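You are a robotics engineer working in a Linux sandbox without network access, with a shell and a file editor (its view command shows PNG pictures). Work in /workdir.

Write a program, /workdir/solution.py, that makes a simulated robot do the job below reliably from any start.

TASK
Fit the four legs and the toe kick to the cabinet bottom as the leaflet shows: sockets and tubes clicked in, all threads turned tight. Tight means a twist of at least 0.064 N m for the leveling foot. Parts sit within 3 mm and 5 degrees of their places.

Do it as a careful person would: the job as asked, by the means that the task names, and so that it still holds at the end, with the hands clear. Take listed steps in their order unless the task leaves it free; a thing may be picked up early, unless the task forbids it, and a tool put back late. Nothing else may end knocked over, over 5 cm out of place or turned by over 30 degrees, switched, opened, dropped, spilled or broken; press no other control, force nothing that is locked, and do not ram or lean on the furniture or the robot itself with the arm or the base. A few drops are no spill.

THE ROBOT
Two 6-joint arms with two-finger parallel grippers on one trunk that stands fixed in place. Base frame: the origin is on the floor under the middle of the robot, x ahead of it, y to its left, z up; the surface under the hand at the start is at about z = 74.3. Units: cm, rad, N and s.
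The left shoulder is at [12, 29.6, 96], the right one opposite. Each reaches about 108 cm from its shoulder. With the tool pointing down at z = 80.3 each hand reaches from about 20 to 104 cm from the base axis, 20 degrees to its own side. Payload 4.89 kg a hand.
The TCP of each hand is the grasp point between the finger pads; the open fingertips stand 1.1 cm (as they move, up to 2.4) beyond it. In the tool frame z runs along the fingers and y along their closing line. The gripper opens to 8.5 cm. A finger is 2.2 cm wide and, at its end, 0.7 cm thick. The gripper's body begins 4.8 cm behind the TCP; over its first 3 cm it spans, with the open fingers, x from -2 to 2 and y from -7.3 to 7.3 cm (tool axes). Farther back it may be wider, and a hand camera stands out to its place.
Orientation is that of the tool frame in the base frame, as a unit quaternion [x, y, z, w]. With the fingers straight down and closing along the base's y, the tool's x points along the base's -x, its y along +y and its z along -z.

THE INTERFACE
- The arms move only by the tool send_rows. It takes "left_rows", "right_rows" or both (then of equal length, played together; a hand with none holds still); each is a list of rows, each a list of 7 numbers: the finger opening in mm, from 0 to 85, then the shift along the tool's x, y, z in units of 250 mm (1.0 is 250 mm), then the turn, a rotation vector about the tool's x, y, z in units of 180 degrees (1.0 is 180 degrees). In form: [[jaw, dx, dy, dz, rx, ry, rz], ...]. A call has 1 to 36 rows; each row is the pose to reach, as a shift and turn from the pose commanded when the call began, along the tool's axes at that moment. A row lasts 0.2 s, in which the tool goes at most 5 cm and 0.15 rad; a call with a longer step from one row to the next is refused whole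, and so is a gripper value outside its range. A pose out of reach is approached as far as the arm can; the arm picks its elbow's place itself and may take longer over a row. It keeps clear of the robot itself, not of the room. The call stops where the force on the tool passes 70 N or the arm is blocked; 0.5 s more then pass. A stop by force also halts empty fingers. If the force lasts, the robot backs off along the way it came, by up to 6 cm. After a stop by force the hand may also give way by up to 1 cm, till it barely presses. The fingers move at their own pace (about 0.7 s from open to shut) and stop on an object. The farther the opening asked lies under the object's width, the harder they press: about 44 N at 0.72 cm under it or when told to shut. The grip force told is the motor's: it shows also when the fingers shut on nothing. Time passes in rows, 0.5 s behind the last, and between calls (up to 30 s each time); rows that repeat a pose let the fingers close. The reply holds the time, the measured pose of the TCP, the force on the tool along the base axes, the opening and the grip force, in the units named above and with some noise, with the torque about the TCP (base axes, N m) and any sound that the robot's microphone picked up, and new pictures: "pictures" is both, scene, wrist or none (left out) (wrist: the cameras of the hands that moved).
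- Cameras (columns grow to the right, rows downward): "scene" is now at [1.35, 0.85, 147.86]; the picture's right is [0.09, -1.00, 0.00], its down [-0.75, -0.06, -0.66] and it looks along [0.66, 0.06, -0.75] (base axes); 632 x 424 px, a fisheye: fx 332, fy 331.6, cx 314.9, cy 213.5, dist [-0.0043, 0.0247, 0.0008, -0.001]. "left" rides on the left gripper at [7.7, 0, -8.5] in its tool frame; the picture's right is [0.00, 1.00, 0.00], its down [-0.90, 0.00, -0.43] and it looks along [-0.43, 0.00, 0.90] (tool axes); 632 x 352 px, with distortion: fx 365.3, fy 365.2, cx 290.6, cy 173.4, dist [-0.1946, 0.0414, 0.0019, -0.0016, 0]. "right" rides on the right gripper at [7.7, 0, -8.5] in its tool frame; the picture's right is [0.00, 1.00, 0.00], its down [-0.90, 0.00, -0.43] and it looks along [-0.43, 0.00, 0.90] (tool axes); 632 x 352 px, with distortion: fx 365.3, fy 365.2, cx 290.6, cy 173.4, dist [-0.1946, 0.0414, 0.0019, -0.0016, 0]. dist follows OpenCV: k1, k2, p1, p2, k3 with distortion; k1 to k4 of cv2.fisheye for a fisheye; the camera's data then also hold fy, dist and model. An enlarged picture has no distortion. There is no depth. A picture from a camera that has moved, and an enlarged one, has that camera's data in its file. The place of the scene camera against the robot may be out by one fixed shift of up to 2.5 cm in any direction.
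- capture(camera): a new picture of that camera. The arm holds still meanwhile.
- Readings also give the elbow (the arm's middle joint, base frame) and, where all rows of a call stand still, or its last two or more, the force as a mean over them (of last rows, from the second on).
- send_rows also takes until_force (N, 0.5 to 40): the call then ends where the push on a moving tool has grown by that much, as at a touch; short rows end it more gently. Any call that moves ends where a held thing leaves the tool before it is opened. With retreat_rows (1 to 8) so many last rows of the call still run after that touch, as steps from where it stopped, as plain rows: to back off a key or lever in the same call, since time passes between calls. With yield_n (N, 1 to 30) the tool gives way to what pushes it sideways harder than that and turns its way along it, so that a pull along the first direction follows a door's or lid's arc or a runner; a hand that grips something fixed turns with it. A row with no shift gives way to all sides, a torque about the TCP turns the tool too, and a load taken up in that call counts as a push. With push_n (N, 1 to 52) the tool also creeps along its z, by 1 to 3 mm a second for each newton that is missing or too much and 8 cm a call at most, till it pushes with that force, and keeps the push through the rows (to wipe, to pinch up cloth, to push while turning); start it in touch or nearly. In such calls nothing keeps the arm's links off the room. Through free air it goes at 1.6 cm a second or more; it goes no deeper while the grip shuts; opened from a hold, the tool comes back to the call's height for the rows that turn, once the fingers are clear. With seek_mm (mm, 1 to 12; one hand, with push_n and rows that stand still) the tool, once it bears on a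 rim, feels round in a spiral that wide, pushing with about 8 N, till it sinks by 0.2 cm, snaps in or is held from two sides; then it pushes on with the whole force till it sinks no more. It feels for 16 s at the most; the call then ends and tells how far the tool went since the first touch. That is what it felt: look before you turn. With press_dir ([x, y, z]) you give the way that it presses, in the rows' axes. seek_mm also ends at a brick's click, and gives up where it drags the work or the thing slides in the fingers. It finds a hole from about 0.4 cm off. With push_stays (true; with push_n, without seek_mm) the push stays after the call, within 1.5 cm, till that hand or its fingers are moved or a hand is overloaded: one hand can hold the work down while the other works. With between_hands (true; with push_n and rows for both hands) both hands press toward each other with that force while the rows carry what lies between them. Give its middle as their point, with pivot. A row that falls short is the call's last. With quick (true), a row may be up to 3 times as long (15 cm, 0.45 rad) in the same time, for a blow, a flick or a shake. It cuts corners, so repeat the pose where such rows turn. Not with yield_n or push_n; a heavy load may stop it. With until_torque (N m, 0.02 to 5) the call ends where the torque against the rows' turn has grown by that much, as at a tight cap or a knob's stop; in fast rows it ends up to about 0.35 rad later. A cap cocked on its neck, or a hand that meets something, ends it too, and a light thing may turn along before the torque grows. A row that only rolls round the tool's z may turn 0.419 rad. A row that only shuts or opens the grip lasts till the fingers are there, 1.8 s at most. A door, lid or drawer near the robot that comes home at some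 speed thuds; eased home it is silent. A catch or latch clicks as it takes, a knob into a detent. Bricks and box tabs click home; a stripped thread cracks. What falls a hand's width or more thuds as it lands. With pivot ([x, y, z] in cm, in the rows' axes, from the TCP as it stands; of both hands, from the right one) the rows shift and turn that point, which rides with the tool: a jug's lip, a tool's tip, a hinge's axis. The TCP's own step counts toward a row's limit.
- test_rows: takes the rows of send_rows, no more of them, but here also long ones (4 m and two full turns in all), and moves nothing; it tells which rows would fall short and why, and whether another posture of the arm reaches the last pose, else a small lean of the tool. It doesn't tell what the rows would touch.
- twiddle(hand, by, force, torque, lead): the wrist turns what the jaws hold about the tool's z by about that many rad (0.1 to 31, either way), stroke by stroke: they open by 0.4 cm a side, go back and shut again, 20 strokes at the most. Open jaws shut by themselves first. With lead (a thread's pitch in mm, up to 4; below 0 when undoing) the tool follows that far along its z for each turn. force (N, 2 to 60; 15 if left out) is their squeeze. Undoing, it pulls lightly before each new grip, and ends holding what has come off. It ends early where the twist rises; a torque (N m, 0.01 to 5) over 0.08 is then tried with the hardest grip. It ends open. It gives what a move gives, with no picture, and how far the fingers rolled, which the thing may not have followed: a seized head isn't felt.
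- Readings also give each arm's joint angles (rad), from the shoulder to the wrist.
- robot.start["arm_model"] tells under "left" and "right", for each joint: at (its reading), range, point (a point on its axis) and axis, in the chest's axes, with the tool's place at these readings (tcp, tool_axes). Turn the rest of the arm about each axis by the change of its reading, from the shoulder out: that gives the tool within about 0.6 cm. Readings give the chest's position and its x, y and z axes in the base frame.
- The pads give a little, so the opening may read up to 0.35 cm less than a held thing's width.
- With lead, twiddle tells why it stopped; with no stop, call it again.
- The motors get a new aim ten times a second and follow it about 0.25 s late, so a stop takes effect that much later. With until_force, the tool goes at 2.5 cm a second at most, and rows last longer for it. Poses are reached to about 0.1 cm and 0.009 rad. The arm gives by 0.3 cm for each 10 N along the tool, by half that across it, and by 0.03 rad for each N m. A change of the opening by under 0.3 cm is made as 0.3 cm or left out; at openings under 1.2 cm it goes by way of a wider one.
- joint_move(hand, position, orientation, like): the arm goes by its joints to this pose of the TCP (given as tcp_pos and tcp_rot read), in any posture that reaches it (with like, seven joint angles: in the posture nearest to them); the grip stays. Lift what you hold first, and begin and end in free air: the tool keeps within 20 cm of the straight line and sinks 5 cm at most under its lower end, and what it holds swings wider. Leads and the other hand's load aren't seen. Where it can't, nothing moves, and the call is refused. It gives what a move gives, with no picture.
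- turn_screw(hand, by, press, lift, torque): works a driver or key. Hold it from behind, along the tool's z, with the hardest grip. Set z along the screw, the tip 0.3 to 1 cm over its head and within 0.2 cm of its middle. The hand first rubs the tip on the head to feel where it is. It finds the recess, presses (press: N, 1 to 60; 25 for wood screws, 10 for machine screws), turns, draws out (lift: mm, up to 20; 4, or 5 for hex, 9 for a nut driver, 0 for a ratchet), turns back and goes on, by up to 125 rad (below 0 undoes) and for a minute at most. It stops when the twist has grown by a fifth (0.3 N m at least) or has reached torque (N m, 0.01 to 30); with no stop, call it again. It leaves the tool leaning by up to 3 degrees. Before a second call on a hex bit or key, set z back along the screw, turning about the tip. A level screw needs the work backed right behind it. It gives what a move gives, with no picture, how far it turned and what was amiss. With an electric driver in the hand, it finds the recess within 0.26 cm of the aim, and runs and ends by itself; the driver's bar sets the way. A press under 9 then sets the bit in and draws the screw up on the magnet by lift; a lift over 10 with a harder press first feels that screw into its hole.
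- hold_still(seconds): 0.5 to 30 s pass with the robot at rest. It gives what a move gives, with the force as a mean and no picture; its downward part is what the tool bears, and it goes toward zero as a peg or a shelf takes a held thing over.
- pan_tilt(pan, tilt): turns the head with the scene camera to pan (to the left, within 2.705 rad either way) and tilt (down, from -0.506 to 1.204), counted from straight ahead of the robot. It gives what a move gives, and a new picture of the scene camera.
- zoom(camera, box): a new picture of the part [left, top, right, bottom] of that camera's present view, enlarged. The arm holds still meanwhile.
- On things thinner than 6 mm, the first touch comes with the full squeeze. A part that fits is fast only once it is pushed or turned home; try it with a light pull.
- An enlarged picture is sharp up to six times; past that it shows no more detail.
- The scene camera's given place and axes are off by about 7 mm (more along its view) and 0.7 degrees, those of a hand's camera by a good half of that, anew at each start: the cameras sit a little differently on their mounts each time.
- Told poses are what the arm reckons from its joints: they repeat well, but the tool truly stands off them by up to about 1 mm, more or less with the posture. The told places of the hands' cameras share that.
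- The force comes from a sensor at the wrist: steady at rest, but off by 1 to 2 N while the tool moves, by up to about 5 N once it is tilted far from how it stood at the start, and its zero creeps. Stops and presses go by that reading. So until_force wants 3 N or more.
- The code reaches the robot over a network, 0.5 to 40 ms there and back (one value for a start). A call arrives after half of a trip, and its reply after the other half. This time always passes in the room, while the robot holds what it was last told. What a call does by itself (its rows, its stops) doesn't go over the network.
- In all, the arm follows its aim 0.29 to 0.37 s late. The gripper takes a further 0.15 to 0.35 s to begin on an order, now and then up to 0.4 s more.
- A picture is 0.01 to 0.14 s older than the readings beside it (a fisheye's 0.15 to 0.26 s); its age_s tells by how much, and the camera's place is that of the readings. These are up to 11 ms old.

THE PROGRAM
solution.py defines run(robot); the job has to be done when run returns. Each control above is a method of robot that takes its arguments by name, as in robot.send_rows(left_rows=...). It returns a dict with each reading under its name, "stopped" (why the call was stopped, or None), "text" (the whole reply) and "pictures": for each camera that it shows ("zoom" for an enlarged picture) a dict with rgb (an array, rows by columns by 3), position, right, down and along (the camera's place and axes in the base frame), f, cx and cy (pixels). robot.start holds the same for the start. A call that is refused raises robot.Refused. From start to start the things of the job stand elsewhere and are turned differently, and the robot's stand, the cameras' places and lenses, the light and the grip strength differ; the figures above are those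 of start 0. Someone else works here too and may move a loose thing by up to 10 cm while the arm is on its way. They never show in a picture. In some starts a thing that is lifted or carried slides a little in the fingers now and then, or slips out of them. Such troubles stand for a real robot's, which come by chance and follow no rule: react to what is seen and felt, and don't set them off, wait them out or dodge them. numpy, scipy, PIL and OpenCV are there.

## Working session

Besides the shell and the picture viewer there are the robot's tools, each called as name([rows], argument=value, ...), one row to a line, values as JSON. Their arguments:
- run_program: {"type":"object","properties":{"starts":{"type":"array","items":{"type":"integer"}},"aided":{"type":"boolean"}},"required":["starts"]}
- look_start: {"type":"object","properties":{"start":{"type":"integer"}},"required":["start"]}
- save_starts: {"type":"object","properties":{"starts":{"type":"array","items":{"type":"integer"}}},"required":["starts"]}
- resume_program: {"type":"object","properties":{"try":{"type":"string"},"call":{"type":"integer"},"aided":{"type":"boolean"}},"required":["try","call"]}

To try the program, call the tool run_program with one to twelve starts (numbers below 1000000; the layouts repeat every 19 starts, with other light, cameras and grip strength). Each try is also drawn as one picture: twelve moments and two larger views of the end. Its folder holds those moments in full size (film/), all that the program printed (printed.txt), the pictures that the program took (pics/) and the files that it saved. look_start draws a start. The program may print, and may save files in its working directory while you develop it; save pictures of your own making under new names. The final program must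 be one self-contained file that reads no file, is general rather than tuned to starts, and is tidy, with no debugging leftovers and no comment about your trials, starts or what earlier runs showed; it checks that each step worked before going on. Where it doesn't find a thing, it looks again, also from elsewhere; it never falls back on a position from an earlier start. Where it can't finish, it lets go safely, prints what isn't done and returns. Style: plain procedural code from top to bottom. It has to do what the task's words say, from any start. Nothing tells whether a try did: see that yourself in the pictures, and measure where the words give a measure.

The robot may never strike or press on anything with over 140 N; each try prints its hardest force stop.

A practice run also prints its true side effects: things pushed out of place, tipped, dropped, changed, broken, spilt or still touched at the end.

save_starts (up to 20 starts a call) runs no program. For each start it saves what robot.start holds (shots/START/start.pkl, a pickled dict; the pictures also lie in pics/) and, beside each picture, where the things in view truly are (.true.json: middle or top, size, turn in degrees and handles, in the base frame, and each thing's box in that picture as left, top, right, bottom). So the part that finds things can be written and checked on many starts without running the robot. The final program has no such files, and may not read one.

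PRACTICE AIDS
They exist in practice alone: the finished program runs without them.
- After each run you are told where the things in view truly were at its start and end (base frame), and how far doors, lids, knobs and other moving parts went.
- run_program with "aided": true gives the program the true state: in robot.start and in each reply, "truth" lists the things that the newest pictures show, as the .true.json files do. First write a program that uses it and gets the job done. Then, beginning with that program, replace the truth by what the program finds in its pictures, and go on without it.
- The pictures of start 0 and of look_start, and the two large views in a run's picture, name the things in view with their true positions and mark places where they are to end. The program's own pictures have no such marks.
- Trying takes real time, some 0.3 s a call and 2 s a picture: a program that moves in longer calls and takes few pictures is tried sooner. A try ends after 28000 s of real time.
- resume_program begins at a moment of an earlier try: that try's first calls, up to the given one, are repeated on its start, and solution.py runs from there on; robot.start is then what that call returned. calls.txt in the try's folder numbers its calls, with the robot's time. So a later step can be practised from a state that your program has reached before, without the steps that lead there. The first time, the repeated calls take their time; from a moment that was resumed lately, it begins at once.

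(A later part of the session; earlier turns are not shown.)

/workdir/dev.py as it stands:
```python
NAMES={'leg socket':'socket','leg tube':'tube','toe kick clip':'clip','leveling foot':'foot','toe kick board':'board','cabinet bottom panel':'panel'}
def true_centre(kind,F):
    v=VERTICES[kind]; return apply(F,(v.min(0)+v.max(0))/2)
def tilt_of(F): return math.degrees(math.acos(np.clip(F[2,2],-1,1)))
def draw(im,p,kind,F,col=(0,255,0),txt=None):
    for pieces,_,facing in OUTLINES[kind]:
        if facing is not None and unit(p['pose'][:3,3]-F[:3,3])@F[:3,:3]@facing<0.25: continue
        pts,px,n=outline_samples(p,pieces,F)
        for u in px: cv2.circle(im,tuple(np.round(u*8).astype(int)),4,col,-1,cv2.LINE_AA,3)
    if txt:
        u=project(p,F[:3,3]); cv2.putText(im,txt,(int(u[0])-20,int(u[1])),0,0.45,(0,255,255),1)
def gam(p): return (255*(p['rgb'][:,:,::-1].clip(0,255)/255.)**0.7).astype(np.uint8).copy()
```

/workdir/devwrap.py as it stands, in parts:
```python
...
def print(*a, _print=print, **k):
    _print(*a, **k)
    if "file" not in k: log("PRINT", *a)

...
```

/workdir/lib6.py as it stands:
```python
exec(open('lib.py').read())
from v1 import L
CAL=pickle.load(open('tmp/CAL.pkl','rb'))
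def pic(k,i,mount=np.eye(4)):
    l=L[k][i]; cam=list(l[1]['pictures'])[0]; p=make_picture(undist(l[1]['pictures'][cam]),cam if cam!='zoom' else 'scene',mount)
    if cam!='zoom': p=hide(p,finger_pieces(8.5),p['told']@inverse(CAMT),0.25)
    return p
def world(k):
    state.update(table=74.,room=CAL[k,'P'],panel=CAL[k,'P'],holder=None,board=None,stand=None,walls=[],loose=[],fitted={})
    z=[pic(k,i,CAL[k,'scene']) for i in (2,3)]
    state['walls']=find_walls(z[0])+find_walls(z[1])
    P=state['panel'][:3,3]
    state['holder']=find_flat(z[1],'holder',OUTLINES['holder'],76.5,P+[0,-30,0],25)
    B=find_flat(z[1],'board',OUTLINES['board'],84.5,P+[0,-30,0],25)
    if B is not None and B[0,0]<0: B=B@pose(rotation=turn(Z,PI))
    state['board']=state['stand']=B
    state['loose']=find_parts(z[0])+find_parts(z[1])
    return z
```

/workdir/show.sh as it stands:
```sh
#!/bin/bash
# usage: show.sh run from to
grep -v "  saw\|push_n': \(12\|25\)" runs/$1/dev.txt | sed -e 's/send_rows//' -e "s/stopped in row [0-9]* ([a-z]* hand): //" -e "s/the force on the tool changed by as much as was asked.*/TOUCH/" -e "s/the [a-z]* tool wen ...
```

```bash
cd /workdir && cat src/p2.py
```

```text
# ---------------------------------------------------------------- pictures

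def camera_pose(view):
    return pose(view["position"], np.array([view["right"], view["down"], view["along"]]).T)


def make_picture(view, camera, mount=np.eye(4)):
    """An undistorted picture with its corrected camera pose; mount corrects the told one."""
    rgb = cv2.GaussianBlur(view["rgb"].astype(np.float32), (0, 0), 0.7)
    light, told = cv2.GaussianBlur(view["rgb"].astype(np.float32) ** 2, (0, 0), 0.7), camera_pose(view)
    return {"camera": camera, "rgb": rgb, "told": told, "pose": told @ mount, "f": view["f"],
            "centre": np.array([view["cx"], view["cy"]]), "light": light, "glow": 2 * cv2.GaussianBlur(light, (0, 0), 5) + 1200,
            "hidden": np.zeros(rgb.shape[:2], bool)}


def project(picture, points):
    local = apply(inverse(picture["pose"]), points)
    return local[..., :2] / np.maximum(local[..., 2:], 0.5) * picture["f"] + picture["centre"]


def depth_of(picture, points):
    return (points - picture["pose"][:3, 3]) @ picture["pose"][:3, 2]


def on_level(picture, pixels, level):
    """Where the rays through pixels meet a horizontal plane."""
    flat = (np.asarray(pixels, float) - picture["centre"]) / picture["f"]
    rays = flat @ picture["pose"][:3, :2].T + picture["pose"][:3, 2]
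    eye = picture["pose"][:3, 3]
    return eye + rays * ((level - eye[2]) / np.minimum(rays[..., 2:], -1e-3))


def sample(image, pixels, outside=0):
    pixels = np.atleast_2d(pixels).astype(np.float32)
    grid = pixels.reshape(len(pixels), -1, 2)
    values = cv2.remap(np.asarray(image, np.float32), grid, None, cv2.INTER_LINEAR, borderValue=(outside,) * 3)
    return values.reshape(pixels.shape[:-1] + image.shape[2:])


def drawn(outlines, shape):
    mask = np.zeros(shape, np.uint8)
    for pixels in outlines:
        cv2.fillConvexPoly(mask, cv2.convexHull(np.round(pixels * 8).astype(np.int32)), 1, shift=3)
    return mask


def silhouette(picture, pieces, frame):
    return drawn([project(picture, apply(frame, piece)) for piece in pieces], picture["hidden"].shape)


def round_kernel(radius):
    size = 2 * int(max(round(radius), 1)) + 1
    return cv2.getStructuringElement(cv2.MORPH_ELLIPSE, (size, size))


def hide(picture, pieces, frame, margin=0.15):
    """The same picture with a known thing in the foreground masked."""
    scale = picture["f"] / max(depth_of(picture, frame[:3, 3]), 8)
    mask = cv2.dilate(silhouette(picture, pieces, frame), round_kernel(margin * scale))
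    return dict(picture, hidden=picture["hidden"] | (mask > 0))


def colour_masks(picture):
    """Grey, blue and light wooden areas, told apart from the prevailing wood colour."""
    if "masks" not in picture:
        red, green, blue = np.moveaxis(np.log(cv2.GaussianBlur(picture["rgb"], (0, 0), 1.0) + 6), 2, 0)
        free = ~picture["hidden"]
        cold, verdant = blue - red, green - (red + blue) / 2
        cold, verdant = cold - np.percentile(cold[free], 35), verdant - np.median(verdant[free])
        wood = (cold < 0.14) & free
        light = np.exp(green - np.percentile(green[wood], 30))
        picture["masks"] = {"grey": (cold > 0.15) & (cold < 0.65) & (verdant < 0.1),
                            "blue": (cold > 0.6) & (verdant < 0.15), "light": light}
    return picture["masks"]


# ---------------------------------------------------------------- fitting outlines

def outline_samples(picture, pieces, frame):
    """Points on the visible outline of convex pieces, their pixels and outward directions."""
    points, steps = [], []
    for piece in pieces:
        corners = apply(frame, piece)
        order = cv2.convexHull(project(picture, corners).astype(np.float32), returnPoints=False).ravel()
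        ring = corners[np.append(order, order[0])]
        run = np.append(0, np.cumsum(length(np.diff(ring, axis=0))))
        spacing = max(0.2, run[-1] / 160)
        marks = np.arange(spacing / 2, run[-1], spacing)
        edge = np.searchsorted(run, marks) - 1
        step = unit(ring[edge + 1] - ring[edge])
        points.append(ring[edge] + step * (marks - run[edge])[:, None])
        steps.append(step)
    points, steps = np.vstack(points), np.vstack(steps)
    pixels = project(picture, points)
    outward = unit(project(picture, points + 0.05 * steps) - pixels)[:, ::-1] * [1, -1]
    own = silhouette(picture, pieces, frame)
    keep = (depth_of(picture, points) > 4) & (sample(own, pixels + 2 * outward) < 0.5)
    for side in (-4, 0, 4):
        keep &= sample(picture["hidden"], pixels + side * outward, outside=1) < 0.01
    return points[keep], pixels[keep], outward[keep]


def edge_matches(picture, outline, frame, search):
    """For each outline point, the plane through the camera and the edge found near it."""
    pieces, colour, facing = outline
    eye = picture["pose"][:3, 3]
    if facing is not None and unit(eye - apply(frame, pieces[0].mean(0))) @ frame[:3, :3] @ facing < 0.25:
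        return None
    points, pixels, outward = outline_samples(picture, pieces, frame)
    if len(points) < 3:
        return None
    scale = picture["f"] / depth_of(picture, points)
    reach = np.maximum(search * scale, 3)[:, None]
    offsets = np.arange(-int(reach.max()) - 2, int(reach.max()) + 3)
    probes = pixels[:, None] + offsets[:, None] * outward[:, None]
    profile, glow = sample(picture["light"], probes, outside=np.nan), sample(picture["glow"], probes[:, 1:-1], outside=1)
    profile[sample(picture["hidden"], probes) > 0] = np.nan
    fall = np.nan_to_num((profile[:, :-2] - profile[:, 2:]) / glow @ colour).clip(0)
    offsets = offsets[1:-1]
    best = (fall * np.exp(-0.7 * (offsets / reach) ** 2) * (abs(offsets) <= reach)).argmax(1).clip(1, len(offsets) - 2)
    before, peak, after = (fall[np.arange(len(points)), best + k] for k in (-1, 0, 1))
    offset = offsets[best] + (0.5 * (after - before) / np.maximum(2 * peak - before - after, 1e-3)).clip(-1, 1)
    tangent = ((pixels + offset[:, None] * outward - picture["centre"]) * outward).sum(1) / picture["f"]
    normals = unit(np.c_[outward, -tangent]) @ picture["pose"][:3, :3].T
    gaps = ((eye - points) * normals).sum(1)
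    trust = ((peak - 0.02) / 0.06).clip(0, 1) * (peak / np.percentile(peak + 1e-3, 60)).clip(0, 1)
    return np.c_[points, normals, gaps, trust, (peak > 0.04) & (abs(offset) < np.maximum(0.07 * scale, 1))]


def fit(outlines, frame, pictures, spread, pivot, search=0.6, axes=np.eye(3)):
    """Move a pose till its outlines lie on edges; also gives the share of points that do.

    spread holds how far the pose may be off: three shifts and three turns about the axes.
    """
    stiffness = np.diag(1 / np.square(spread))
    moved = np.zeros(6)
    while True:
        matches = [edge_matches(picture, outline, frame, search) for picture in pictures for outline in outlines]
        matches = [match for match in matches if match is not None]
        if sum(map(len, matches)) < 15:
            return frame, 0.0
        points, normals, gaps, trust, hits = np.split(np.vstack(matches), [3, 6, 7, 8], axis=1)
        if search < 0.1:
            return frame, float(hits.mean())
        gaps, trust, step = gaps.ravel(), trust.ravel(), np.zeros(6)
        slopes = np.hstack([normals @ axes, np.cross(points - pivot, normals) @ axes])
        for softness in (0.5, 0.3, 0.2):
            weights = trust / (1 + ((gaps - slopes @ step) / (softness * search)) ** 2) / 0.06 ** 2
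            step = np.linalg.solve(slopes.T * weights @ slopes + stiffness, slopes.T @ (weights * gaps) - stiffness @ moved)
        frame = shifted(turned(frame, Rotation.from_rotvec(axes @ step[3:]).as_matrix(), pivot), axes @ step[:3])
        pivot, moved, search = pivot + axes @ step[:3], moved + step, search * 0.72


def fit_part(kind, frame, picture, rise=0.02, lean=0.005, search=0.6):
    """Refine a part's pose; rise and lean tell how far it may leave its level."""
    return fit(OUTLINES[kind], frame, [picture], [1, 1, rise, lean, lean, 0.5], middle_of(kind, frame), search)


# ---------------------------------------------------------------- finding things

def guesses(picture, kind, evidence, point, level, stray):
    """For each way a thing can lie, the poses near a point whose shape covers the evidence best.

    The evidence is 1 where a pixel has the thing's colour, -1 where not and 0 where it is hidden.
    """
    size = length(VERTICES[kind] - MIDDLE[kind]).max()
    scale = picture["f"] / depth_of(picture, point)
    inner, step = 26, size * scale / 18
    outer = inner + int(stray * scale / step) + 1
    pixel = project(picture, point)
    grid = np.stack(np.meshgrid(*[np.arange(-outer, outer + 1)] * 2), -1)
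    patch = sample(evidence, pixel + grid * step)
    found = []
    for up, count, period, rarity in RESTS[kind]:
        scored = []
        for heading in np.arange(count) * period / count:
            frame = resting(kind, turn(Z, heading) @ levelling(up), point, level)
            middle = middle_of(kind, frame)
            shape = drawn([(project(picture, apply(frame, piece)) - project(picture, middle)) / step + inner
                           for piece in SHAPE[kind]], (2 * inner + 1,) * 2).astype(np.float32)
            rim = cv2.dilate(shape, round_kernel(2)) - shape
            scores = cv2.matchTemplate(patch, 0.6 * shape / shape.sum() - 0.4 * rim / rim.sum(), cv2.TM_CCORR)
            _, score, _, corner = cv2.minMaxLoc(scores)
            place = on_level(picture, pixel + (np.array(corner) + inner - outer) * step, middle[2])
            scored.append((score, rarity, kind, shifted(frame, place - middle)))
        scored.sort(key=lambda guess: -guess[0])
        found += [(score - rarity - 0.06 * rank, *rest) for rank, (score, *rest) in enumerate(scored[:3])]
    return found


def filled(mask, largest):
    """The mask with its holes closed, up to an area."""
    mask = mask.astype(np.uint8)
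    for contour in cv2.findContours(mask, cv2.RETR_LIST, cv2.CHAIN_APPROX_SIMPLE)[0]:
        if cv2.contourArea(contour) < largest:
            cv2.drawContours(mask, [contour], 0, 1, -1)
    return mask > 0


def share_in_sight(picture, kind, frame):
    shape = silhouette(picture, SHAPE[kind], frame) > 0
    framed = sample(np.ones_like(shape), project(picture, apply(frame, VERTICES[kind]))) > 0
    return framed.mean() * (1 - picture["hidden"][shape].mean()) if shape.any() else 0.0


def cover(picture, kind, frame, evidence):
    """How much of a silhouette has the right colour, and how much of its surroundings has not."""
    shape = silhouette(picture, SHAPE[kind], frame)
    scale = picture["f"] / depth_of(picture, middle_of(kind, frame))
    rim = cv2.dilate(shape, round_kernel(0.6 * scale)) > cv2.dilate(shape, round_kernel(0.15 * scale))
    inside, outside = evidence[shape > 0], evidence[rim]
    return (inside > 0).sum() / max((inside != 0).sum(), 1), (outside < 0).sum() / max((outside != 0).sum(), 1)


def part_evidence(picture, colour):
    scale = picture["f"] / (picture["pose"][2, 3] - state["table"])
    mask = filled(colour_masks(picture)[colour] & ~picture["hidden"], 12 * scale ** 2)
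    return np.where(picture["hidden"], 0, 2 * mask - 1).astype(np.float32)


def find_parts(picture):
    """All loose parts that a picture shows on the table around the panel."""
    ground = on_level(picture, np.stack(np.indices(picture["hidden"].shape)[::-1], -1), state["table"] + 1.7)
    scales = picture["f"] / depth_of(picture, ground)
    region = within_work_area(ground) & ~drawn([project(picture, wall) for wall in state["walls"]], scales.shape).astype(bool)
    found, taken = [], np.zeros(scales.shape, bool)
    for colour in ("blue", "grey"):
        evidence = part_evidence(picture, colour) * ~taken
        untried = (evidence > 0) & region
        for _ in range(20):
            thickness = cv2.distanceTransform(np.pad(untried, 1).astype(np.uint8), cv2.DIST_L2, 3)[1:-1, 1:-1] / scales
            seed = np.unravel_index(thickness.argmax(), thickness.shape)
            if thickness[seed] < 0.75:
                break
            core = length(ground - ground[seed]) < thickness[seed] + 0.5
            light = np.percentile(colour_masks(picture)["light"][core & untried], 85)
            kinds = ["clip"] if colour == "blue" else ["foot"] * int(light > 0.95) + ["socket", "tube"] * int(light < 1.2)
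            part = best_part(picture, kinds, evidence, seed[::-1])
            untried &= ~core
            if part:
                found.append(part)
                taken |= cv2.dilate(silhouette(picture, SHAPE[part["kind"]], part["pose"]), round_kernel(0.1 * scales[seed])) > 0
                untried &= ~taken
                evidence[taken] = 0
    return found


def within_work_area(points):
    offset = points - state["room"][:3, 3]
    return (offset[..., 0] > -22) & (offset[..., 0] < 42) & (abs(offset[..., 1]) < 58)


def levels_near(point):
    """The heights at which a part may lie near a point."""
    x, y, _ = abs(apply(inverse(state["panel"]), point))
    levels = [state["table"]] * int(x > 12 or y > 13) + [state["table"] + PANEL_HEIGHT] * int(x < 15 and y < 16)
    if state["holder"] is not None and abs(apply(inverse(state["holder"]), point)[:2]).max() < 7.5:
        levels += [state["table"] + HOLDER_HEIGHT - 1.5, state["table"] + HOLDER_HEIGHT]
    return levels


def best_part(picture, kinds, evidence, pixel):
    """The part, if any, that explains the coloured area around a pixel."""
    candidates = []
    for level in levels_near(on_level(picture, pixel, state["table"] + 3)):
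        point = on_level(picture, pixel, level + 1.7)
        for kind in kinds:
            candidates += guesses(picture, kind, evidence, point, level, 3.5 if kind == "tube" else 2)

    def rated(kind, rarity, frame, edges):
        inside, clear = cover(picture, kind, frame, evidence)
        markings = share_on_edges(OUTLINES[kind][1:], frame, picture)
        score = (0.6 * edges + 0.4 * clear) * inside + 0.25 * max(markings - 0.5, 0) - rarity
        return {"kind": kind, "pose": frame, "rarity": rarity, "sight": share_in_sight(picture, kind, frame),
                "score": score if clear > 0.55 else 0, "failures": 0}

    candidates = sorted((guess for guess in candidates if guess[0] > 0.2), key=lambda guess: -guess[0])
    parts = [rated(kind, rarity, *fit_part(kind, frame, picture)) for _, rarity, kind, frame in candidates[:16]]
    if not parts:
        return None
    best = max(parts, key=lambda part: part["score"])
    rise = 0.5 if depth_of(picture, best["pose"][:3, 3]) < 35 else 0.1
    propped = rated(best["kind"], best["rarity"] + 0.1, *fit_part(best["kind"], best["pose"], picture, rise, 0.3))
    raised = bottom_of(best["kind"], propped["pose"]) - bottom_of(best["kind"], best["pose"])
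    tipped = length(propped["pose"][2, :3] - best["pose"][2, :3])
    if propped["score"] > best["score"] and raised > -0.3 and (raised > 0.5 or tipped > 0.14):
        best = propped
    return best if best["score"] > (0.62 if best["kind"] == "foot" else 0.5) and best["sight"] > 0.4 else None


def find_walls(picture):
    """The leaflet and labelled cartons: large grey faces, each with a block of room behind it."""
    scale = picture["f"] / depth_of(picture, state["panel"][:3, 3] + 25 * X)
    faces = filled(colour_masks(picture)["grey"], 150 * scale ** 2).astype(np.uint8)
    faces = cv2.morphologyEx(faces, cv2.MORPH_OPEN, np.ones((int(3 * scale), int(11 * scale))))
    eye, walls = picture["pose"][:3, 3], []
    for contour in cv2.findContours(faces, cv2.RETR_EXTERNAL, cv2.CHAIN_APPROX_SIMPLE)[0]:
        corners = cv2.approxPolyDP(cv2.convexHull(contour), 1.2 * scale, True)[:, 0].astype(float)
        steps = np.roll(corners, -1, 0) - corners
        bottom = steps[:, 0].argmin()
        left, right = on_level(picture, [corners[bottom] + steps[bottom], corners[bottom]], state["table"])
        middle, along = (left + right) / 2, unit(right - left)
        behind = np.cross(Z, along)
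        if not within_work_area(middle - 8 * X) or length(right - left) < 10 or behind[0] < 0.7:
            continue
        crest = on_level(picture, corners[corners[:, 1].argmin()], state["table"])
        height = (eye[2] - state["table"]) * (1 - (middle - eye) @ behind / ((crest - eye) @ behind))
        rim = 2 if height < 15 else 0
        half = length(right - left) / 2 + 1 + rim
        walls.append(middle + block((-half, half), (-rim, 18), (0, height + 1 + 2 * rim)) @ np.array([along, behind, Z]))
    return walls


def flat_guesses(picture, kind, level, centre, radius, cell=0.3):
    """Poses, best first, at which the picture shows the bright top of a panel, holder or board."""
    top = OUTLINES[kind][0][0][0]
    half_x, half_y = np.round(top.max(0)[:2] / cell).astype(int)
    count = int(radius / cell) + max(half_x, half_y)
    grid = np.stack([*np.meshgrid(*[np.arange(-count, count + 1) * cell] * 2), np.zeros((2 * count + 1,) * 2)], -1)
    near = length(grid) < radius
    brightness = np.where(picture["hidden"], np.nan, np.log(picture["rgb"] + 10) @ np.float32(BRIGHT))
    found = []
    for heading in np.arange(0, PI, 0.05):
        frame = pose([centre[0], centre[1], level], turn(Z, heading))
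        plan = sample(brightness, project(picture, apply(frame, grid)), outside=np.nan)
        score = 0
        for axis, half, span in ((1, half_x, half_y), (0, half_y, half_x)):
            rise = np.nan_to_num(np.roll(plan, -1, axis) - np.roll(plan, 1, axis))
            across, along = ((1, 3), (1, 2 * span + 1)) if axis else ((3, 1), (2 * span + 1, 1))
            for side in (-1, 1):
                edge = (-side * rise / (0.08 if kind == "board" else 0.25)).clip(-1, 1)
                edge = cv2.dilate(edge, np.ones(across)) if half > 5 else edge
                score = score + np.roll(cv2.blur(edge, along), -side * half, axis) * span / (2 * half_x + 2 * half_y)
        score = np.where(near, score, 0)
        for _ in range(3):
            peak = np.unravel_index(score.argmax(), score.shape)
            found.append((score[peak], frame @ pose(grid[peak] - top[:, 2].max() * Z)))
            score[length(grid - grid[peak]) < 4] = 0
    distinct = []
    for _, frame in sorted(found, key=lambda guess: -guess[0]):
        if all(length(frame[:3, 3] - other[:3, 3]) > 4 for other in distinct):
            distinct.append(frame)
    return distinct[:4]


def fit_flat(outlines, frame, picture, search=0.6, rise=0.01):
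    return fit(outlines, frame, [picture], [2, 2, rise, 1e-4, 1e-4, 0.1], frame[:3, 3], search)


def share_on_edges(outlines, frame, picture):
    return fit(outlines, frame, [picture], [1] * 6, frame[:3, 3], 0.09)[1]


def find_flat(picture, kind, outlines, level, centre, radius, rise=0.01):
    """The panel, holder or board near a point; None if it is not seen."""
    best, best_share = None, 0.4
    for guess in flat_guesses(picture, kind, level, centre, radius):
        for half_turns in (0, 1):
            frame, _ = fit_flat(outlines, guess @ pose(rotation=turn(Z, half_turns * PI)), picture, 0.9, rise)
            share = min(share_on_edges(some, frame, picture) for some in (outlines[:1], outlines[1:] or outlines))
            if share > best_share:
                best, best_share = frame, share
    return best


def hole_spots(picture, panel):
    """Pixels of the middles of small dark spots."""
    radius = 0.4 * picture["f"] / depth_of(picture, panel[:3, 3])
    red = picture["rgb"][..., 0]
    shade = red / np.maximum(cv2.GaussianBlur(cv2.morphologyEx(red, cv2.MORPH_CLOSE, round_kernel(2.5 * radius)), (0, 0), 3), 1)
    count, labels, boxes, _ = cv2.connectedComponentsWithStats((shade < 0.72).astype(np.uint8))
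    spots = []
    for label in range(1, count):
        _, _, width, height, area = boxes[label]
        if 0.25 < area / (PI * radius ** 2) < 3 and area > 0.55 * width * height:
            rows, columns = np.nonzero(cv2.dilate((labels == label).astype(np.uint8), np.ones((3, 3))))
            if not picture["hidden"][rows, columns].any() and 0 < rows.min() and rows.max() < len(red) - 1:
                spots.append(np.average([columns, rows], 1, ((0.9 - shade[rows, columns]) / 0.35).clip(1e-3, 1)))
    return np.reshape(spots, (-1, 2))


def matched_holes(picture, panel):
    """The panel's holes that a picture shows, and their pixels."""
    spots = hole_spots(picture, panel)
    gaps = on_level(picture, spots, panel[2, 3])[:, None] - apply(panel, HOLES)
    shifts = gaps[length(gaps) < 7]
    if len(shifts) == 0:
        return HOLES[:0], spots[:0]
    shift = max(shifts, key=lambda shift: (1 - length(gaps - shift).min(0) / 1.2).clip(0).sum())
    spot, hole = np.nonzero(length(gaps - shift) < 0.9)
    return HOLES[hole], spots[spot]


def calibrate(pictures, panel, panel_spread, mount_spread):
    """A camera's true mount and the panel's pose, from the holes in several pictures."""
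    matches = [(picture, *matched_holes(picture, panel)) for picture in pictures]
    matches = [match for match in matches if len(match[1]) > 8]
    if len(matches) < 0.6 * len(pictures):
        raise Failed("too few of the panel's holes are in sight")

    def unpack(values):
        mount = pose(values[:3], Rotation.from_rotvec(values[3:6]).as_matrix())
        return mount, shifted(panel, values[6:9]) @ pose(rotation=turn(Z, values[9]))

    def misses(values):
        mount, frame = unpack(values)
        return np.concatenate([(project(dict(picture, pose=picture["told"] @ mount), apply(frame, holes)) - spots).ravel()
                               for picture, holes, spots in matches])

    spread = np.concatenate([mount_spread, panel_spread])
    values = np.zeros(10)
    for loss in ("linear", "soft_l1"):
        values = least_squares(lambda values: np.append(misses(values) / 0.4, values / spread), values, loss=loss).x
    if np.median(abs(misses(values))) > 0.6:
        raise Failed("the panel's holes don't agree between the pictures")
    return unpack(values)
```

```bash
cd /workdir && cat runs/016_start4/printed.txt | tail -20; cat devwrap.py; ./show.sh 016_start4 0 130 | tail -70; ls runs/016_start4 | head -80
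```

```text
Trouble: the socket lies where no hand can take it
Trouble: the socket lies where no hand can take it
Trouble: the socket lies where no hand can take it
Trouble: the socket lies where no hand can take it
Trouble: the socket lies where no hand can take it
Trouble: the socket lies where no hand can take it
Giving up, since a step failed six times. Not done: socket, socket, tube, tube, tube, tube, clip, clip, foot, foot, foot, foot, toe kick.
END calls 160 time 377.1 cpu 79 fitted 2


# ================================================================ development aids
import pickle, time, base64, traceback, zlib
np.set_printoptions(precision=2, suppress=True, linewidth=200)
DEV = {"calls": 0, "truth": [], "pics": 0, "log": open("dev.txt", "w"), "t0": time.process_time()}
NAMES = {'leg socket': 'socket', 'leg tube': 'tube', 'toe kick clip': 'clip', 'leveling foot': 'foot', 'toe kick board': 'board', 'cabinet bottom panel': 'panel'}

def log(*a):
    print("[%d t%.0f]" % (DEV["calls"], state["reading"]["time_s"]), *a, file=DEV["log"], flush=True)

def print(*a, _print=print, **k):
    _print(*a, **k)
    if "file" not in k: log("PRINT", *a)

def snapshot_state():
    keep = {k: v for k, v in state.items() if k not in ("robot",)}
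    keep["reading"] = {k: v for k, v in state["reading"].items() if k != "pictures"}
    keep["truth"] = DEV["truth"]
    keep["head"] = dict(state["head"], rgb=np.zeros(state["head"]["rgb"].shape, np.uint8))
    return keep

def save_state(tag):
    with open("states.pkl", "ab") as f:
        pickle.dump((DEV["calls"], tag, zlib.compress(pickle.dumps(snapshot_state()))), f)

def wrap(name, before=None, after=None):
    inner = globals()[name]
    def outer(*a, **k):
        if before: before(*a, **k)
        r = inner(*a, **k)
        if after: after(r, *a, **k)
        return r
    globals()[name] = outer

def after_command(r, name, **k):
    DEV["calls"] += 1
    if r.get("truth"): DEV["truth"] = r["truth"]
    extra = [l[:170] for l in r["text"].split("\n") if l and not l.startswith(("left", "right", "chest", "head pan", "time_s", "stops so far", "hardest press"))]
    opts = {x: (v if x != "press_dir" else "") for x, v in k.items() if not x.endswith("_rows")}
    hand = k.get("hand") or ("left" if "left_rows" in k else "right")
    if name in ("send_rows", "twiddle") and (opts or extra or DEV.get("all")):
        log("   ", name, hand[0], opts, np.array(r[hand + "_tcp_pos"]), "F", r[hand + "_ft_force"], "T", r[hand + "_torque"], "w", r[hand + "_width"], [e.replace("; the commanded pose is now the measured one", "") for e in extra])
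wrap("command", after=after_command)

def truth_error(kind, F):
    v = VERTICES[kind]; c = apply(F, (v.min(0) + v.max(0)) / 2 if kind != "panel" else [0, 0, -0.9])
    T = [t for t in DEV["truth"] if NAMES.get(t["name"]) == kind]
    tilt = math.degrees(math.acos(np.clip(F[2, 2], -1, 1)))
    if not T: return "%s tilt%.0f" % (c, tilt)
    t = min(T, key=lambda t: length(c - t["centre"]))
    return "%s err%s tilt%.0f/%s yaw%.1f/%s" % (c, c - t["centre"], tilt, t["tilt"], math.degrees(yaw_of(F)), t["yaw"])

def overlay(picture, items, tag):
    im = (255 * (picture["rgb"][:, :, ::-1].clip(0, 255) / 255.) ** 0.7).astype(np.uint8).copy()
    for outlines, F, text in items:
        for pieces, _, facing in outlines:
            if facing is not None and unit(picture["pose"][:3, 3] - F[:3, 3]) @ F[:3, :3] @ facing < 0.25: continue
            for u in outline_samples(picture, pieces, F)[1]:
                cv2.circle(im, tuple(np.round(u * 8).astype(int)), 4, (0, 255, 0), -1, cv2.LINE_AA, 3)
        if text:
            u = project(picture, F[:3, 3]); cv2.putText(im, text, (int(u[0]) - 20, int(u[1])), 0, 0.45, (0, 255, 255), 1)
    cv2.imwrite("o%04d_%s.jpg" % (DEV["calls"], tag), im)

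def after_find(found, picture):
    overlay(picture, [(OUTLINES[p["kind"]], p["pose"], "%.2f" % p["score"]) for p in found], "parts")
    for p in found:
        if picture["camera"] == "scene" or p["sight"] > 0.8: log("  saw", picture["camera"], p["kind"], "%.2f s%.2f" % (p["score"], p["sight"]), truth_error(p["kind"], p["pose"]))
wrap("find_parts", after=after_find)
wrap("note_parts", before=lambda p: save_state("note"))
wrap("choose", after=lambda plan, *a: log("plan", a, plan.get("hand"), "%.1f" % plan["cost"], "STAGE" if plan.get("stage") is not None else "", middle_of(a[0], plan["part"]["pose"]), plan["part"]["seen by"], "grasp tilt %.2f" % math.acos(np.clip(-plan["grasp"][2, 2], -1, 1)) if "grasp" in plan else ""))
wrap("pick", after=lambda r, hand, *a: log("picked", tool(hand)[:3, 3], "w", reading(hand, "width")))

def before_held(picture):
    save_state("held"); DEV["prior"] = state["held"]["pose"]
def after_held(r, picture):
    h = state["held"]; F = tool(h["hand"]) @ h["pose"]; d = inverse(DEV["prior"]) @ h["pose"]
    log("held", h["kind"], "share %.2f" % share_on_edges(OUTLINES[h["kind"]], F, picture), "moved", d[:3, 3], (rotation_vector(d[:3, :3]) * 57.3).round(1), truth_error(h["kind"], F))
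    DEV["held"] = (picture, OUTLINES[h["kind"]], F)
    overlay(picture, [(OUTLINES[h["kind"]], F, "")], "held")
wrap("measure_held", before_held, after_held)

def after_panel(r, picture, leg):
    log("panel share %.2f" % share_on_edges(assembly_outlines(), state["panel"], picture), "moved", state["panel"][:3, 3] - DEV["P"][:3, 3], "%.4f" % (yaw_of(state["panel"]) - yaw_of(DEV["P"])), truth_error("panel", state["panel"]))
    overlay(picture, [(assembly_outlines(), state["panel"], "")], "panel")
wrap("measure_panel", lambda p, leg: DEV.update(P=state["panel"]), after_panel)
wrap("calibrate", after=lambda r, *a: log("calibrated", r[0][:3, 3], rotation_vector(r[0][:3, :3]) * 100, truth_error("panel", r[1])))
wrap("prepare", after=lambda r: log("prepared: table %.2f" % state["table"], "holder", state["holder"] is not None, "board", state["board"] is not None, "walls", [(w[[0, 4]].mean(0)[:2].round().tolist(), round(w[:, 2].max())) for w in state["walls"]]))
wrap("install", before=lambda kind, leg, *a: (save_state("install"), log("======== install", kind, leg, "cpu %.0f" % (time.process_time() - DEV["t0"]))))
wrap("enter", after=lambda goal, hand, *a: log("entered: off goal", tool(hand)[:3, 3] - goal[:3, 3]))
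wrap("let_go", before=lambda hand, **k: log("let go at", (tool(hand) @ state["held"]["pose"])[:3, 3] - state["panel"][:3, 3]))

wrap("felt_height", after=lambda r, *a: log("felt height %.2f" % r))
wrap("measure_clip", after=lambda r, *a: log("clip angle %.3f" % r, truth_error("clip", seat("clip", a[1]) @ pose(rotation=turn(Z, r)))))
def after_seen(r, picture, place):
    d = inverse(place) @ r; log("board seen", d[:3, 3], "%.3f gap %.2f" % (rotation_vector(d[:3, :3])[0], board_gap(r, place)), truth_error("board", r))
wrap("seen_board", after=after_seen)
wrap("fit_board", before=lambda: (save_state("install"), log("======== board")))
wrap("survey", after=lambda r: log("survey", truth_error("panel", state["panel"]), "".join(sorted(p["kind"][0] for p in state["loose"]))))

RESUME = None
_run = run
def run(robot):
    try:
        if RESUME:
            global prepare, install
            real_install = install
            def prepare():
                state.update(pickle.loads(zlib.decompress(base64.b64decode(RESUME))), reading=robot.start)
            def install(kind, leg, *a):
                if (kind, leg) not in state["fitted"]: real_install(kind, leg, *a)
        _run(robot)
    except BaseException:
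        print(traceback.format_exc()[-900:])
    print("END calls", DEV["calls"], "time", state["reading"]["time_s"], "cpu %.0f" % (time.process_time() - DEV["t0"]), "fitted", len(state["fitted"]))
[17 t29] calibrated [-0.01 0.06 0.32] [ 0.01 -0.3 -0.81] [76.54 16.03 75.28] err[0.04 0.03 0.08] tilt0/0 yaw0.0/-90.0
[30 t57] calibrated [ 0.01 -0.24 0.25] [-0.14 0.06 -0.15] [76.51 16.02 75.11] err[ 0.01 0.02 -0.09] tilt0/0 yaw0.0/-90.0
[30 t57] calibrated [ 0.47 -0.28 1.97] [-1.17 -0.05 0.14] [76.52 16.02 75.19] err[ 0.02 0.02 -0.01] tilt0/0 yaw0.0/-90.0
[35 t63] survey [76.48 15.9 75.2 ] tilt0 ccfffffssttt
[35 t63] prepared: table 73.99 holder True board True walls [([82.0, 41.0], 82), ([108.0, 59.0], 86), ([103.0, 21.0], 107)]
[35 t63] ======== install socket (9.2, -9.8) cpu 15
[35 t63] plan ('socket', (9.2, -9.8)) left 0.6 [76.78 47.52 75.74] None grasp tilt 0.00
[37 t81] plan ('socket', (9.2, -9.8)) left 0.6 [76.95 47.62 75.75] left grasp tilt 0.00
[39 t87] l {'until_force': 7} [76.96 47.7 77.92] F [0.6, -0.4, 0.6] T [0.06, 0.1, 0.0] w 5.64 []
[40 t89] picked [76.95 47.7 78. ] w 3.8
[42 t93] held socket share 0.84 moved [-0.04 0.02 0.06] [-0. -0. -0.] [85.55 11.21 84.3 ] err[0.05 0.01 0.1 ] tilt0/0 yaw-0.1/-90.0
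[42 t93] panel share 0.86 moved [0.15 0.08 0.01] -0.0000 [76.62 15.98 75.21] err[ 0.12 -0.02 0.01] tilt0/0 yaw-0.0/-90.0
[44 t99] l {'until_force': 7} [85.87 6.18 79.32] F [-0.7, -0.3, 4.1] T [0.09, 0.07, 0.01] w 3.8 []
[44 t99] entered: off goal [0.02 0.03 0.18]
[47 t104] l {'push_n': 38} [85.81 6.15 79.2 ] F [-10.1, 3.9, 37.5] T [0.14, 0.49, 0.0] w 3.8 ['heard: snap']
[50 t107] let go at [ 9.18 -9.81 -0.83]
[52 t110] ======== install socket (9.2, 9.8) cpu 17
[52 t110] plan ('socket', (9.2, 9.8)) left 0.6 [71.36 67.7 75.74] None grasp tilt 0.00
[55 t116] plan ('socket', (9.2, 9.8)) left 0.6 [71.37 67.86 75.74] left grasp tilt 0.00
[57 t124] l {'until_force': 7} [71.4 67.8 77.99] F [0.2, -0.1, 0.4] T [0.03, 0.04, 0.0] w 5.6 []
[58 t126] picked [71.4 67.8 78. ] w 3.92
[60 t130] held socket share 0.87 moved [0.02 0.02 0.04] [-0. -0. -6.2] [82.94 21.29 84.41] err[ 0.14 -0.01 0.01] tilt0/0 yaw-6.6/173.0
[60 t130] panel share 0.70 moved [ 0.01 -0.01 0.01] 0.0020 [76.64 15.97 75.22] err[ 0.14 -0.03 0.02] tilt0/0 yaw0.1/-90.0
[62 t136] l {'until_force': 7} [85.84 25.77 79.34] F [-0.6, -0.2, 4.2] T [0.02, 0.04, 0.01] w 3.88 []
[62 t136] entered: off goal [0. 0.01 0.16]
[65 t141] l {'push_n': 38} [85.8 25.79 79.22] F [-10.6, 1.1, 38.0] T [0.08, 0.41, -0.01] w 3.88 ['heard: snap']
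[67 t144] let go at [ 9.16 9.86 -0.86]
[69 t146] ======== install socket (-5.2, -9.8) cpu 18
[111 t251] plan ('socket', (-5.2, -9.8)) None inf [98.08 51.71 75.74] None 
[113 t254] plan ('socket', (-5.2, -9.8)) None inf [98.1 51.7 75.75] left 
[113 t254] PRINT Trouble: the socket lies where no hand can take it
[114 t257] l {'until_force': 15} [95.06 53.47 90.68] F [-0.3, -0.3, -0.3] T [0.04, -0.05, -0.01] w 8.52 []
[119 t263] survey [76.48 15.93 75.22] tilt0 ccfffffsttt
[119 t263] ======== install socket (-5.2, -9.8) cpu 41
[119 t263] plan ('socket', (-5.2, -9.8)) None inf [98.1 51.7 75.75] None 
[122 t277] plan ('socket', (-5.2, -9.8)) None inf [98.11 51.69 75.74] left 
[122 t277] PRINT Trouble: the socket lies where no hand can take it
[123 t280] l {'until_force': 15} [93.86 54.21 90.25] F [0.7, 0.2, -0.4] T [-0.06, 0.09, -0.04] w 8.52 []
[128 t286] survey [76.5 15.94 75.22] tilt0 ccfffffsttt
[128 t286] ======== install socket (-5.2, -9.8) cpu 49
[128 t286] plan ('socket', (-5.2, -9.8)) None inf [98.11 51.69 75.74] None 
calls.txt
dev.txt
film
film.png
o0035_parts.jpg
o0037_parts.jpg
o0042_held.jpg
o0042_panel.jpg
o0055_parts.jpg
o0060_held.jpg
o0060_panel.jpg
o0072_parts.jpg
o0074_parts.jpg
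o0076_parts.jpg
o0080_parts.jpg
o0082_parts.jpg
o0084_parts.jpg
o0087_parts.jpg
o0089_parts.jpg
o0093_parts.jpg
o0095_parts.jpg
o0097_parts.jpg
o0101_parts.jpg
o0103_parts.jpg
o0105_parts.jpg
o0109_parts.jpg
o0111_parts.jpg
o0113_parts.jpg
o0119_parts.jpg
o0122_parts.jpg
o0128_parts.jpg
o0131_parts.jpg
o0137_parts.jpg
o0140_parts.jpg
o0145_parts.jpg
o0148_parts.jpg
o0154_parts.jpg
o0157_parts.jpg
pics
printed.txt
solution.py
states.pkl
```

```bash
cd /workdir && ls runs/016_start4/pics | head -20; cat lib.py; python3 - <<'E'
import cv2,glob,numpy as np
fs=sorted(glob.glob('runs/016_start4/pics/*zoom.png'))
print(fs[:6])
ims=[cv2.imread(f) for f in fs[:6]]
print([i.shape for i in ims])
a=cv2.imread(fs[2]); b=cv2.imread('runs/016_start4/o0113_parts.jpg')
h=max(a.shape[0],b.shape[0])
cv2.imwrite('tmp/a.png',np.hstack([np.pad(i,((0,h-i.shape[0]),(0,0),(0,0))) for i in (a,b)]))
E
```

```text
000_left.json
000_left.png
000_right.json
000_right.png
000_scene.json
000_scene.png
003_scene.json
003_scene.png
004_zoom.json
004_zoom.png
005_scene.json
005_scene.png
006_zoom.json
006_zoom.png
007_zoom.json
007_zoom.png
009_left.json
009_left.png
012_left.json
012_left.png
import json,time,sys,pickle,glob,os
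for f in sorted(glob.glob('src/p*.py')): exec(compile(open(f).read(),f,'exec'))
exec(open('dev.py').read())
np.set_printoptions(precision=2,suppress=True,linewidth=170)
def undist(p):
    im=p['rgb']
    if p.get('dist') is not None and len(p['dist'])==5:
        K=np.array([[p['f'],0,p['cx']],[0,p['fy'],p['cy']],[0,0,1]]); K2=K.copy(); K2[1,1]=p['f']
        im=cv2.undistort(im,K,np.array(p['dist']),None,K2)
    return dict(p,rgb=im)
def load(f):
    p=json.load(open(f[:-4]+'.json')); p['rgb']=cv2.imread(f)[:,:,::-1].copy(); return undist(p)
CAMT=pose([7.7,0,-8.5],np.array([[0,1,0],[-0.902,0,-0.432],[-0.432,0,0.902]]).T)
['runs/016_start4/pics/004_zoom.png', 'runs/016_start4/pics/006_zoom.png', 'runs/016_start4/pics/007_zoom.png', 'runs/016_start4/pics/040_zoom.png', 'runs/016_start4/pics/041_zoom.png', 'runs/016_start4/pics/042_zoom.png']
[(632, 632, 3), (632, 632, 3), (632, 632, 3), (632, 632, 3), (632, 632, 3), (632, 632, 3)]
```

View /workdir/tmp/a.png

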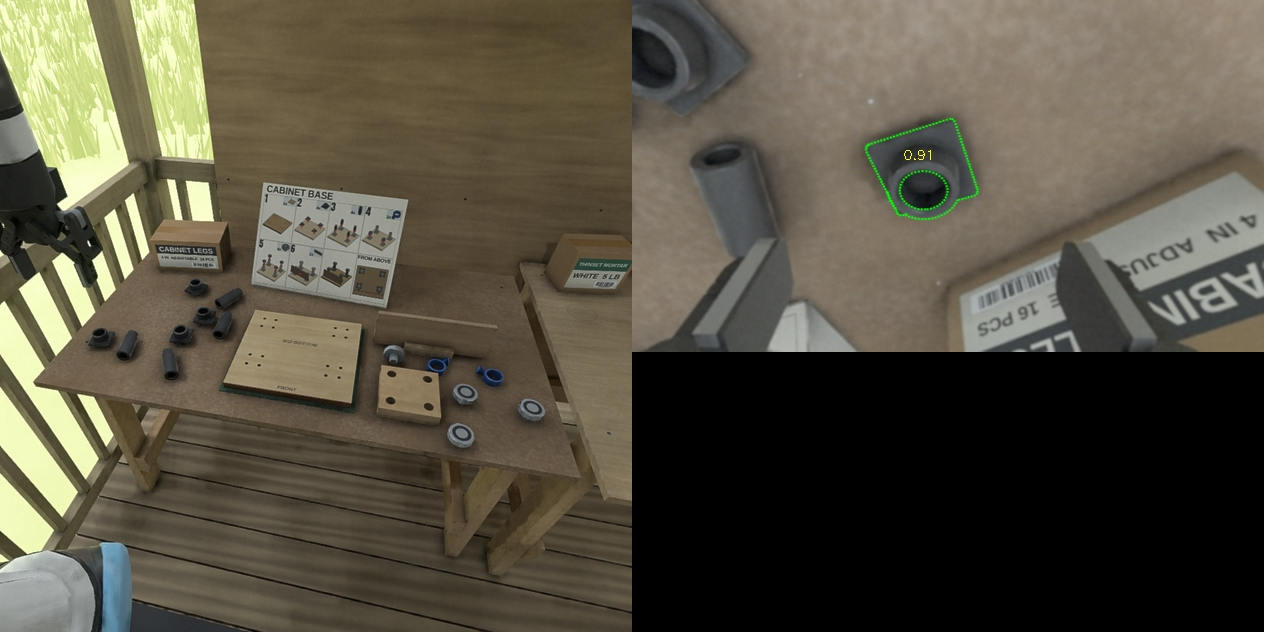

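```bash
cd /workdir && ls runs; ls shots; cat t6.py | head -60; cat t19.py; cat dev.py | head -60
```

```text
001_start0
003_start0
004_start2
005_start2
006_start2
007_start2
008_start2
009_start10
009_start14
009_start15
009_start3
009_start4
009_start6
009_start7
009_start9
010_start10
010_start14
010_start15
010_start3
010_start4
010_start6
010_start7
011_start0
012_start0
013_start0
014_start0
015_start1
015_start10
015_start12
015_start4
015_start7
015_start9
016_start10
016_start12
016_start17
016_start3
016_start4
016_start7
0
1
10
11
12
13
14
15
16
17
18
2
3
4
5
6
7
8
9
exec(open('lib6.py').read())
ims=[]
for k in sorted(L):
    t0=time.time(); z=world(k); P=state['panel'][:3,3]
    print('start',k,'%.1fs'%(time.time()-t0),'holder',state['holder'] is not None and state['holder'][:3,3]-P,'board',state['board'] is not None and state['board'][:3,3]-P)
    allT=[t for l in L[k] for t in l[1]['truth']]; s=''
    for f in state['loose']:
        c=true_centre(f['kind'],f['pose']); t=min([t for t in allT if NAMES.get(t['name'])==f['kind']],key=lambda t:length(c-t['centre']))
        e=length(c-t['centre']); dt=tilt_of(f['pose'])-t['tilt']
        s+=' %s%.2f'%(f['kind'][0],f['score'])+('' if e<0.7 and abs(dt)<10 else '(e%.1f t%.0f/%d)'%(e,tilt_of(f['pose']),t['tilt']))
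    print('  ',s)
    im=gam(z[1])
    for f in state['loose']: draw(im,z[1],f['kind'],f['pose'],txt='%.2f'%f['score'])
    if state['holder'] is not None: draw(im,z[1],'holder',state['holder'],(0,0,255))
    ims.append(im[150:560])
cv2.imwrite('tmp/a.png',np.vstack([np.hstack(ims[i:i+2]) for i in (0,2,4)]))
exec(open('lib.py').read())
def layout(k):
    T={}
    for f in glob.glob(f'shots/{k}/pics/*.true.json'):
        for t in json.load(open(f))['things']: T[t['name'],tuple(t['centre'])]=t
    return list(T.values())
def build(k,P,rng):
    T=layout(k); P0=np.array([t for t in T if NAMES.get(t['name'])=='panel'][0]['centre']); P=np.array([*P,76.1]); d=(P-P0)*[1,1,0]
    state.clear(); state.update(table=74.,room=pose(P),panel=pose(P),holder=pose(P+[-7.6,-27.6,0.4]),loose=[],fitted={},held=None)
    state['board']=state['stand']=pose(P+[9.4,-32.5,-1.6])
    state['walls']=[P+block((27,45),(-24,24),[31]),P+block((31,50),(33,60),[14])]
    for t in T:
        kind=NAMES.get(t['name'])
        if kind not in PARTS: continue
        R=turn(Z,rng.uniform(0,7))@turn(Y,math.radians(t['tilt']))
        if t['tilt']==90 and kind=='foot': R=turn(Y,PI/2)
        F=pose(rotation=R); F=shifted(F,np.array(t['centre'])+d-true_centre(kind,F))
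        state['loose'].append({'kind':kind,'pose':F,'score':1,'failures':0,'seen by':None})
def trial(k,P,rng):
    build(k,P,rng); s=''; t0=time.time()
    for kind,legs in (("socket", LEGS), ("tube", LEGS), ("clip", FRONT_LEGS),("foot", LEGS)):
        for leg in legs:
            ps=[p for p in state['loose'] if p['kind']==kind]
            if ps:
                pl=min([plan_for(p,leg) for p in ps],key=lambda p:p['cost'])
                where=str((middle_of(kind,pl['part']['pose'])-state['panel'][:3,3])[:2].round().astype(int))+'t%d'%round(tilt_of(pl['part']['pose']))
                if 'grasp' not in pl: s+=' NONE:'+kind+where
                elif pl['cost']>11: s+=' %s%s:%.0f/w%.1f'%(kind,where,pl['cost'],pl['width'])
                state['loose']=[p for p in state['loose'] if p is not pl['part']]
            state['fitted'][kind,leg]=pose([*leg,SEATED[kind]])
    print(k,P,s,'%.0fs'%(time.time()-t0),flush=True)
if __name__=='__main__':
    for n in range(int(sys.argv[1]),int(sys.argv[2])):
        rng=np.random.default_rng(n); trial(n%19,(float(rng.choice([61.5,71.5,76.5,81.5,81.5])),int(rng.choice([-4,1,6,11,16]))),rng)
NAMES={'leg socket':'socket','leg tube':'tube','toe kick clip':'clip','leveling foot':'foot','toe kick board':'board','cabinet bottom panel':'panel'}
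def true_centre(kind,F):
    v=VERTICES[kind]; return apply(F,(v.min(0)+v.max(0))/2)
def tilt_of(F): return math.degrees(math.acos(np.clip(F[2,2],-1,1)))
def draw(im,p,kind,F,col=(0,255,0),txt=None):
    for pieces,_,facing in OUTLINES[kind]:
        if facing is not None and unit(p['pose'][:3,3]-F[:3,3])@F[:3,:3]@facing<0.25: continue
        pts,px,n=outline_samples(p,pieces,F)
        for u in px: cv2.circle(im,tuple(np.round(u*8).astype(int)),4,col,-1,cv2.LINE_AA,3)
    if txt:
        u=project(p,F[:3,3]); cv2.putText(im,txt,(int(u[0])-20,int(u[1])),0,0.45,(0,255,255),1)
def gam(p): return (255*(p['rgb'][:,:,::-1].clip(0,255)/255.)**0.7).astype(np.uint8).copy()
```

```bash
cd /workdir && grep -h "prepared" runs/01[0-6]*/dev.txt; for r in 10 12; do echo == $r; cat runs/016_start$r/printed.txt | tail -9; ./show.sh 016_start$r 0 2000 | grep -n "inf\|PRINT" | head -8; done
```

```text
[36 t63] prepared: table 74.01 holder True board True walls [([104.0, 44.0], 86), ([91.0, 2.0], 108)]
[35 t64] prepared: table 73.94 holder True board True walls [([104.0, 54.0], 86), ([100.0, 4.0], 107)]
[34 t62] prepared: table 73.96 holder True board True walls [([113.0, 44.0], 86), ([107.0, 7.0], 107)]
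[35 t63] prepared: table 74.02 holder True board True walls [([114.0, 44.0], 86), ([104.0, -3.0], 107)]
[35 t62] prepared: table 74.03 holder True board True walls [([113.0, 59.0], 86), ([104.0, 17.0], 107)]
[35 t62] prepared: table 73.99 holder True board True walls [([114.0, 40.0], 86), ([106.0, 0.0], 107)]
[34 t63] prepared: table 73.95 holder True board True walls [([114.0, 44.0], 86), ([106.0, 7.0], 107)]
[34 t62] prepared: table 74.00 holder True board True walls [([104.0, 44.0], 86), ([99.0, -0.0], 107)]
[36 t66] prepared: table 74.00 holder True board True walls [([99.0, 59.0], 86), ([93.0, 15.0], 107)]
[35 t63] prepared: table 73.99 holder True board True walls [([82.0, 41.0], 82), ([108.0, 59.0], 86), ([103.0, 21.0], 107)]
[35 t62] prepared: table 73.98 holder True board True walls [([114.0, 44.0], 86), ([103.0, -3.0], 107)]
== 10
Trouble: the clip lies where no hand can take it
Trouble: the clip lies where no hand can take it
Trouble: the clip lies where no hand can take it
Trouble: the clip lies where no hand can take it
Trouble: the clip lies where no hand can take it
Trouble: the clip lies where no hand can take it
Giving up, since a step failed six times. Not done: clip, foot, foot, foot, foot, toe kick.
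END calls 284 time 637.8 cpu 60 fitted 9
112:[237 t515] plan ('clip', (-5.2, 9.8)) None inf [ 96.64 -36.06 75.15] right 
113:[237 t515] PRINT Trouble: the clip lies where no hand can take it
117:[242 t523] plan ('clip', (-5.2, 9.8)) None inf [ 96.64 -36.06 75.15] None 
118:[245 t535] plan ('clip', (-5.2, 9.8)) None inf [ 96.6 -36.13 75.14] right 
119:[245 t535] PRINT Trouble: the clip lies where no hand can take it
123:[251 t546] plan ('clip', (-5.2, 9.8)) None inf [ 96.6 -36.13 75.14] None 
124:[254 t558] plan ('clip', (-5.2, 9.8)) None inf [ 96.6 -36.15 75.14] right 
125:[254 t558] PRINT Trouble: the clip lies where no hand can take it
== 12
Trouble: the clip lies where no hand can take it
Trouble: the clip lies where no hand can take it
Trouble: the clip lies where no hand can take it
Trouble: the clip lies where no hand can take it
Trouble: the clip lies where no hand can take it
Trouble: the clip lies where no hand can take it
Giving up, since a step failed six times. Not done: clip, foot, foot, foot, foot, toe kick.
END calls 271 time 618.2 cpu 54 fitted 9
113:[224 t494] plan ('clip', (-5.2, 9.8)) None inf [ 98.05 -22.51 75.1 ] right 
114:[224 t494] PRINT Trouble: the clip lies where no hand can take it
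118:[229 t502] plan ('clip', (-5.2, 9.8)) None inf [ 98.05 -22.51 75.1 ] None 
119:[232 t514] plan ('clip', (-5.2, 9.8)) None inf [ 98. -22.53 75.1 ] right 
120:[232 t514] PRINT Trouble: the clip lies where no hand can take it
124:[238 t525] plan ('clip', (-5.2, 9.8)) None inf [ 98. -22.53 75.1 ] None 
125:[241 t537] plan ('clip', (-5.2, 9.8)) None inf [ 98.02 -22.52 75.1 ] right 
126:[241 t537] PRINT Trouble: the clip lies where no hand can take it
```

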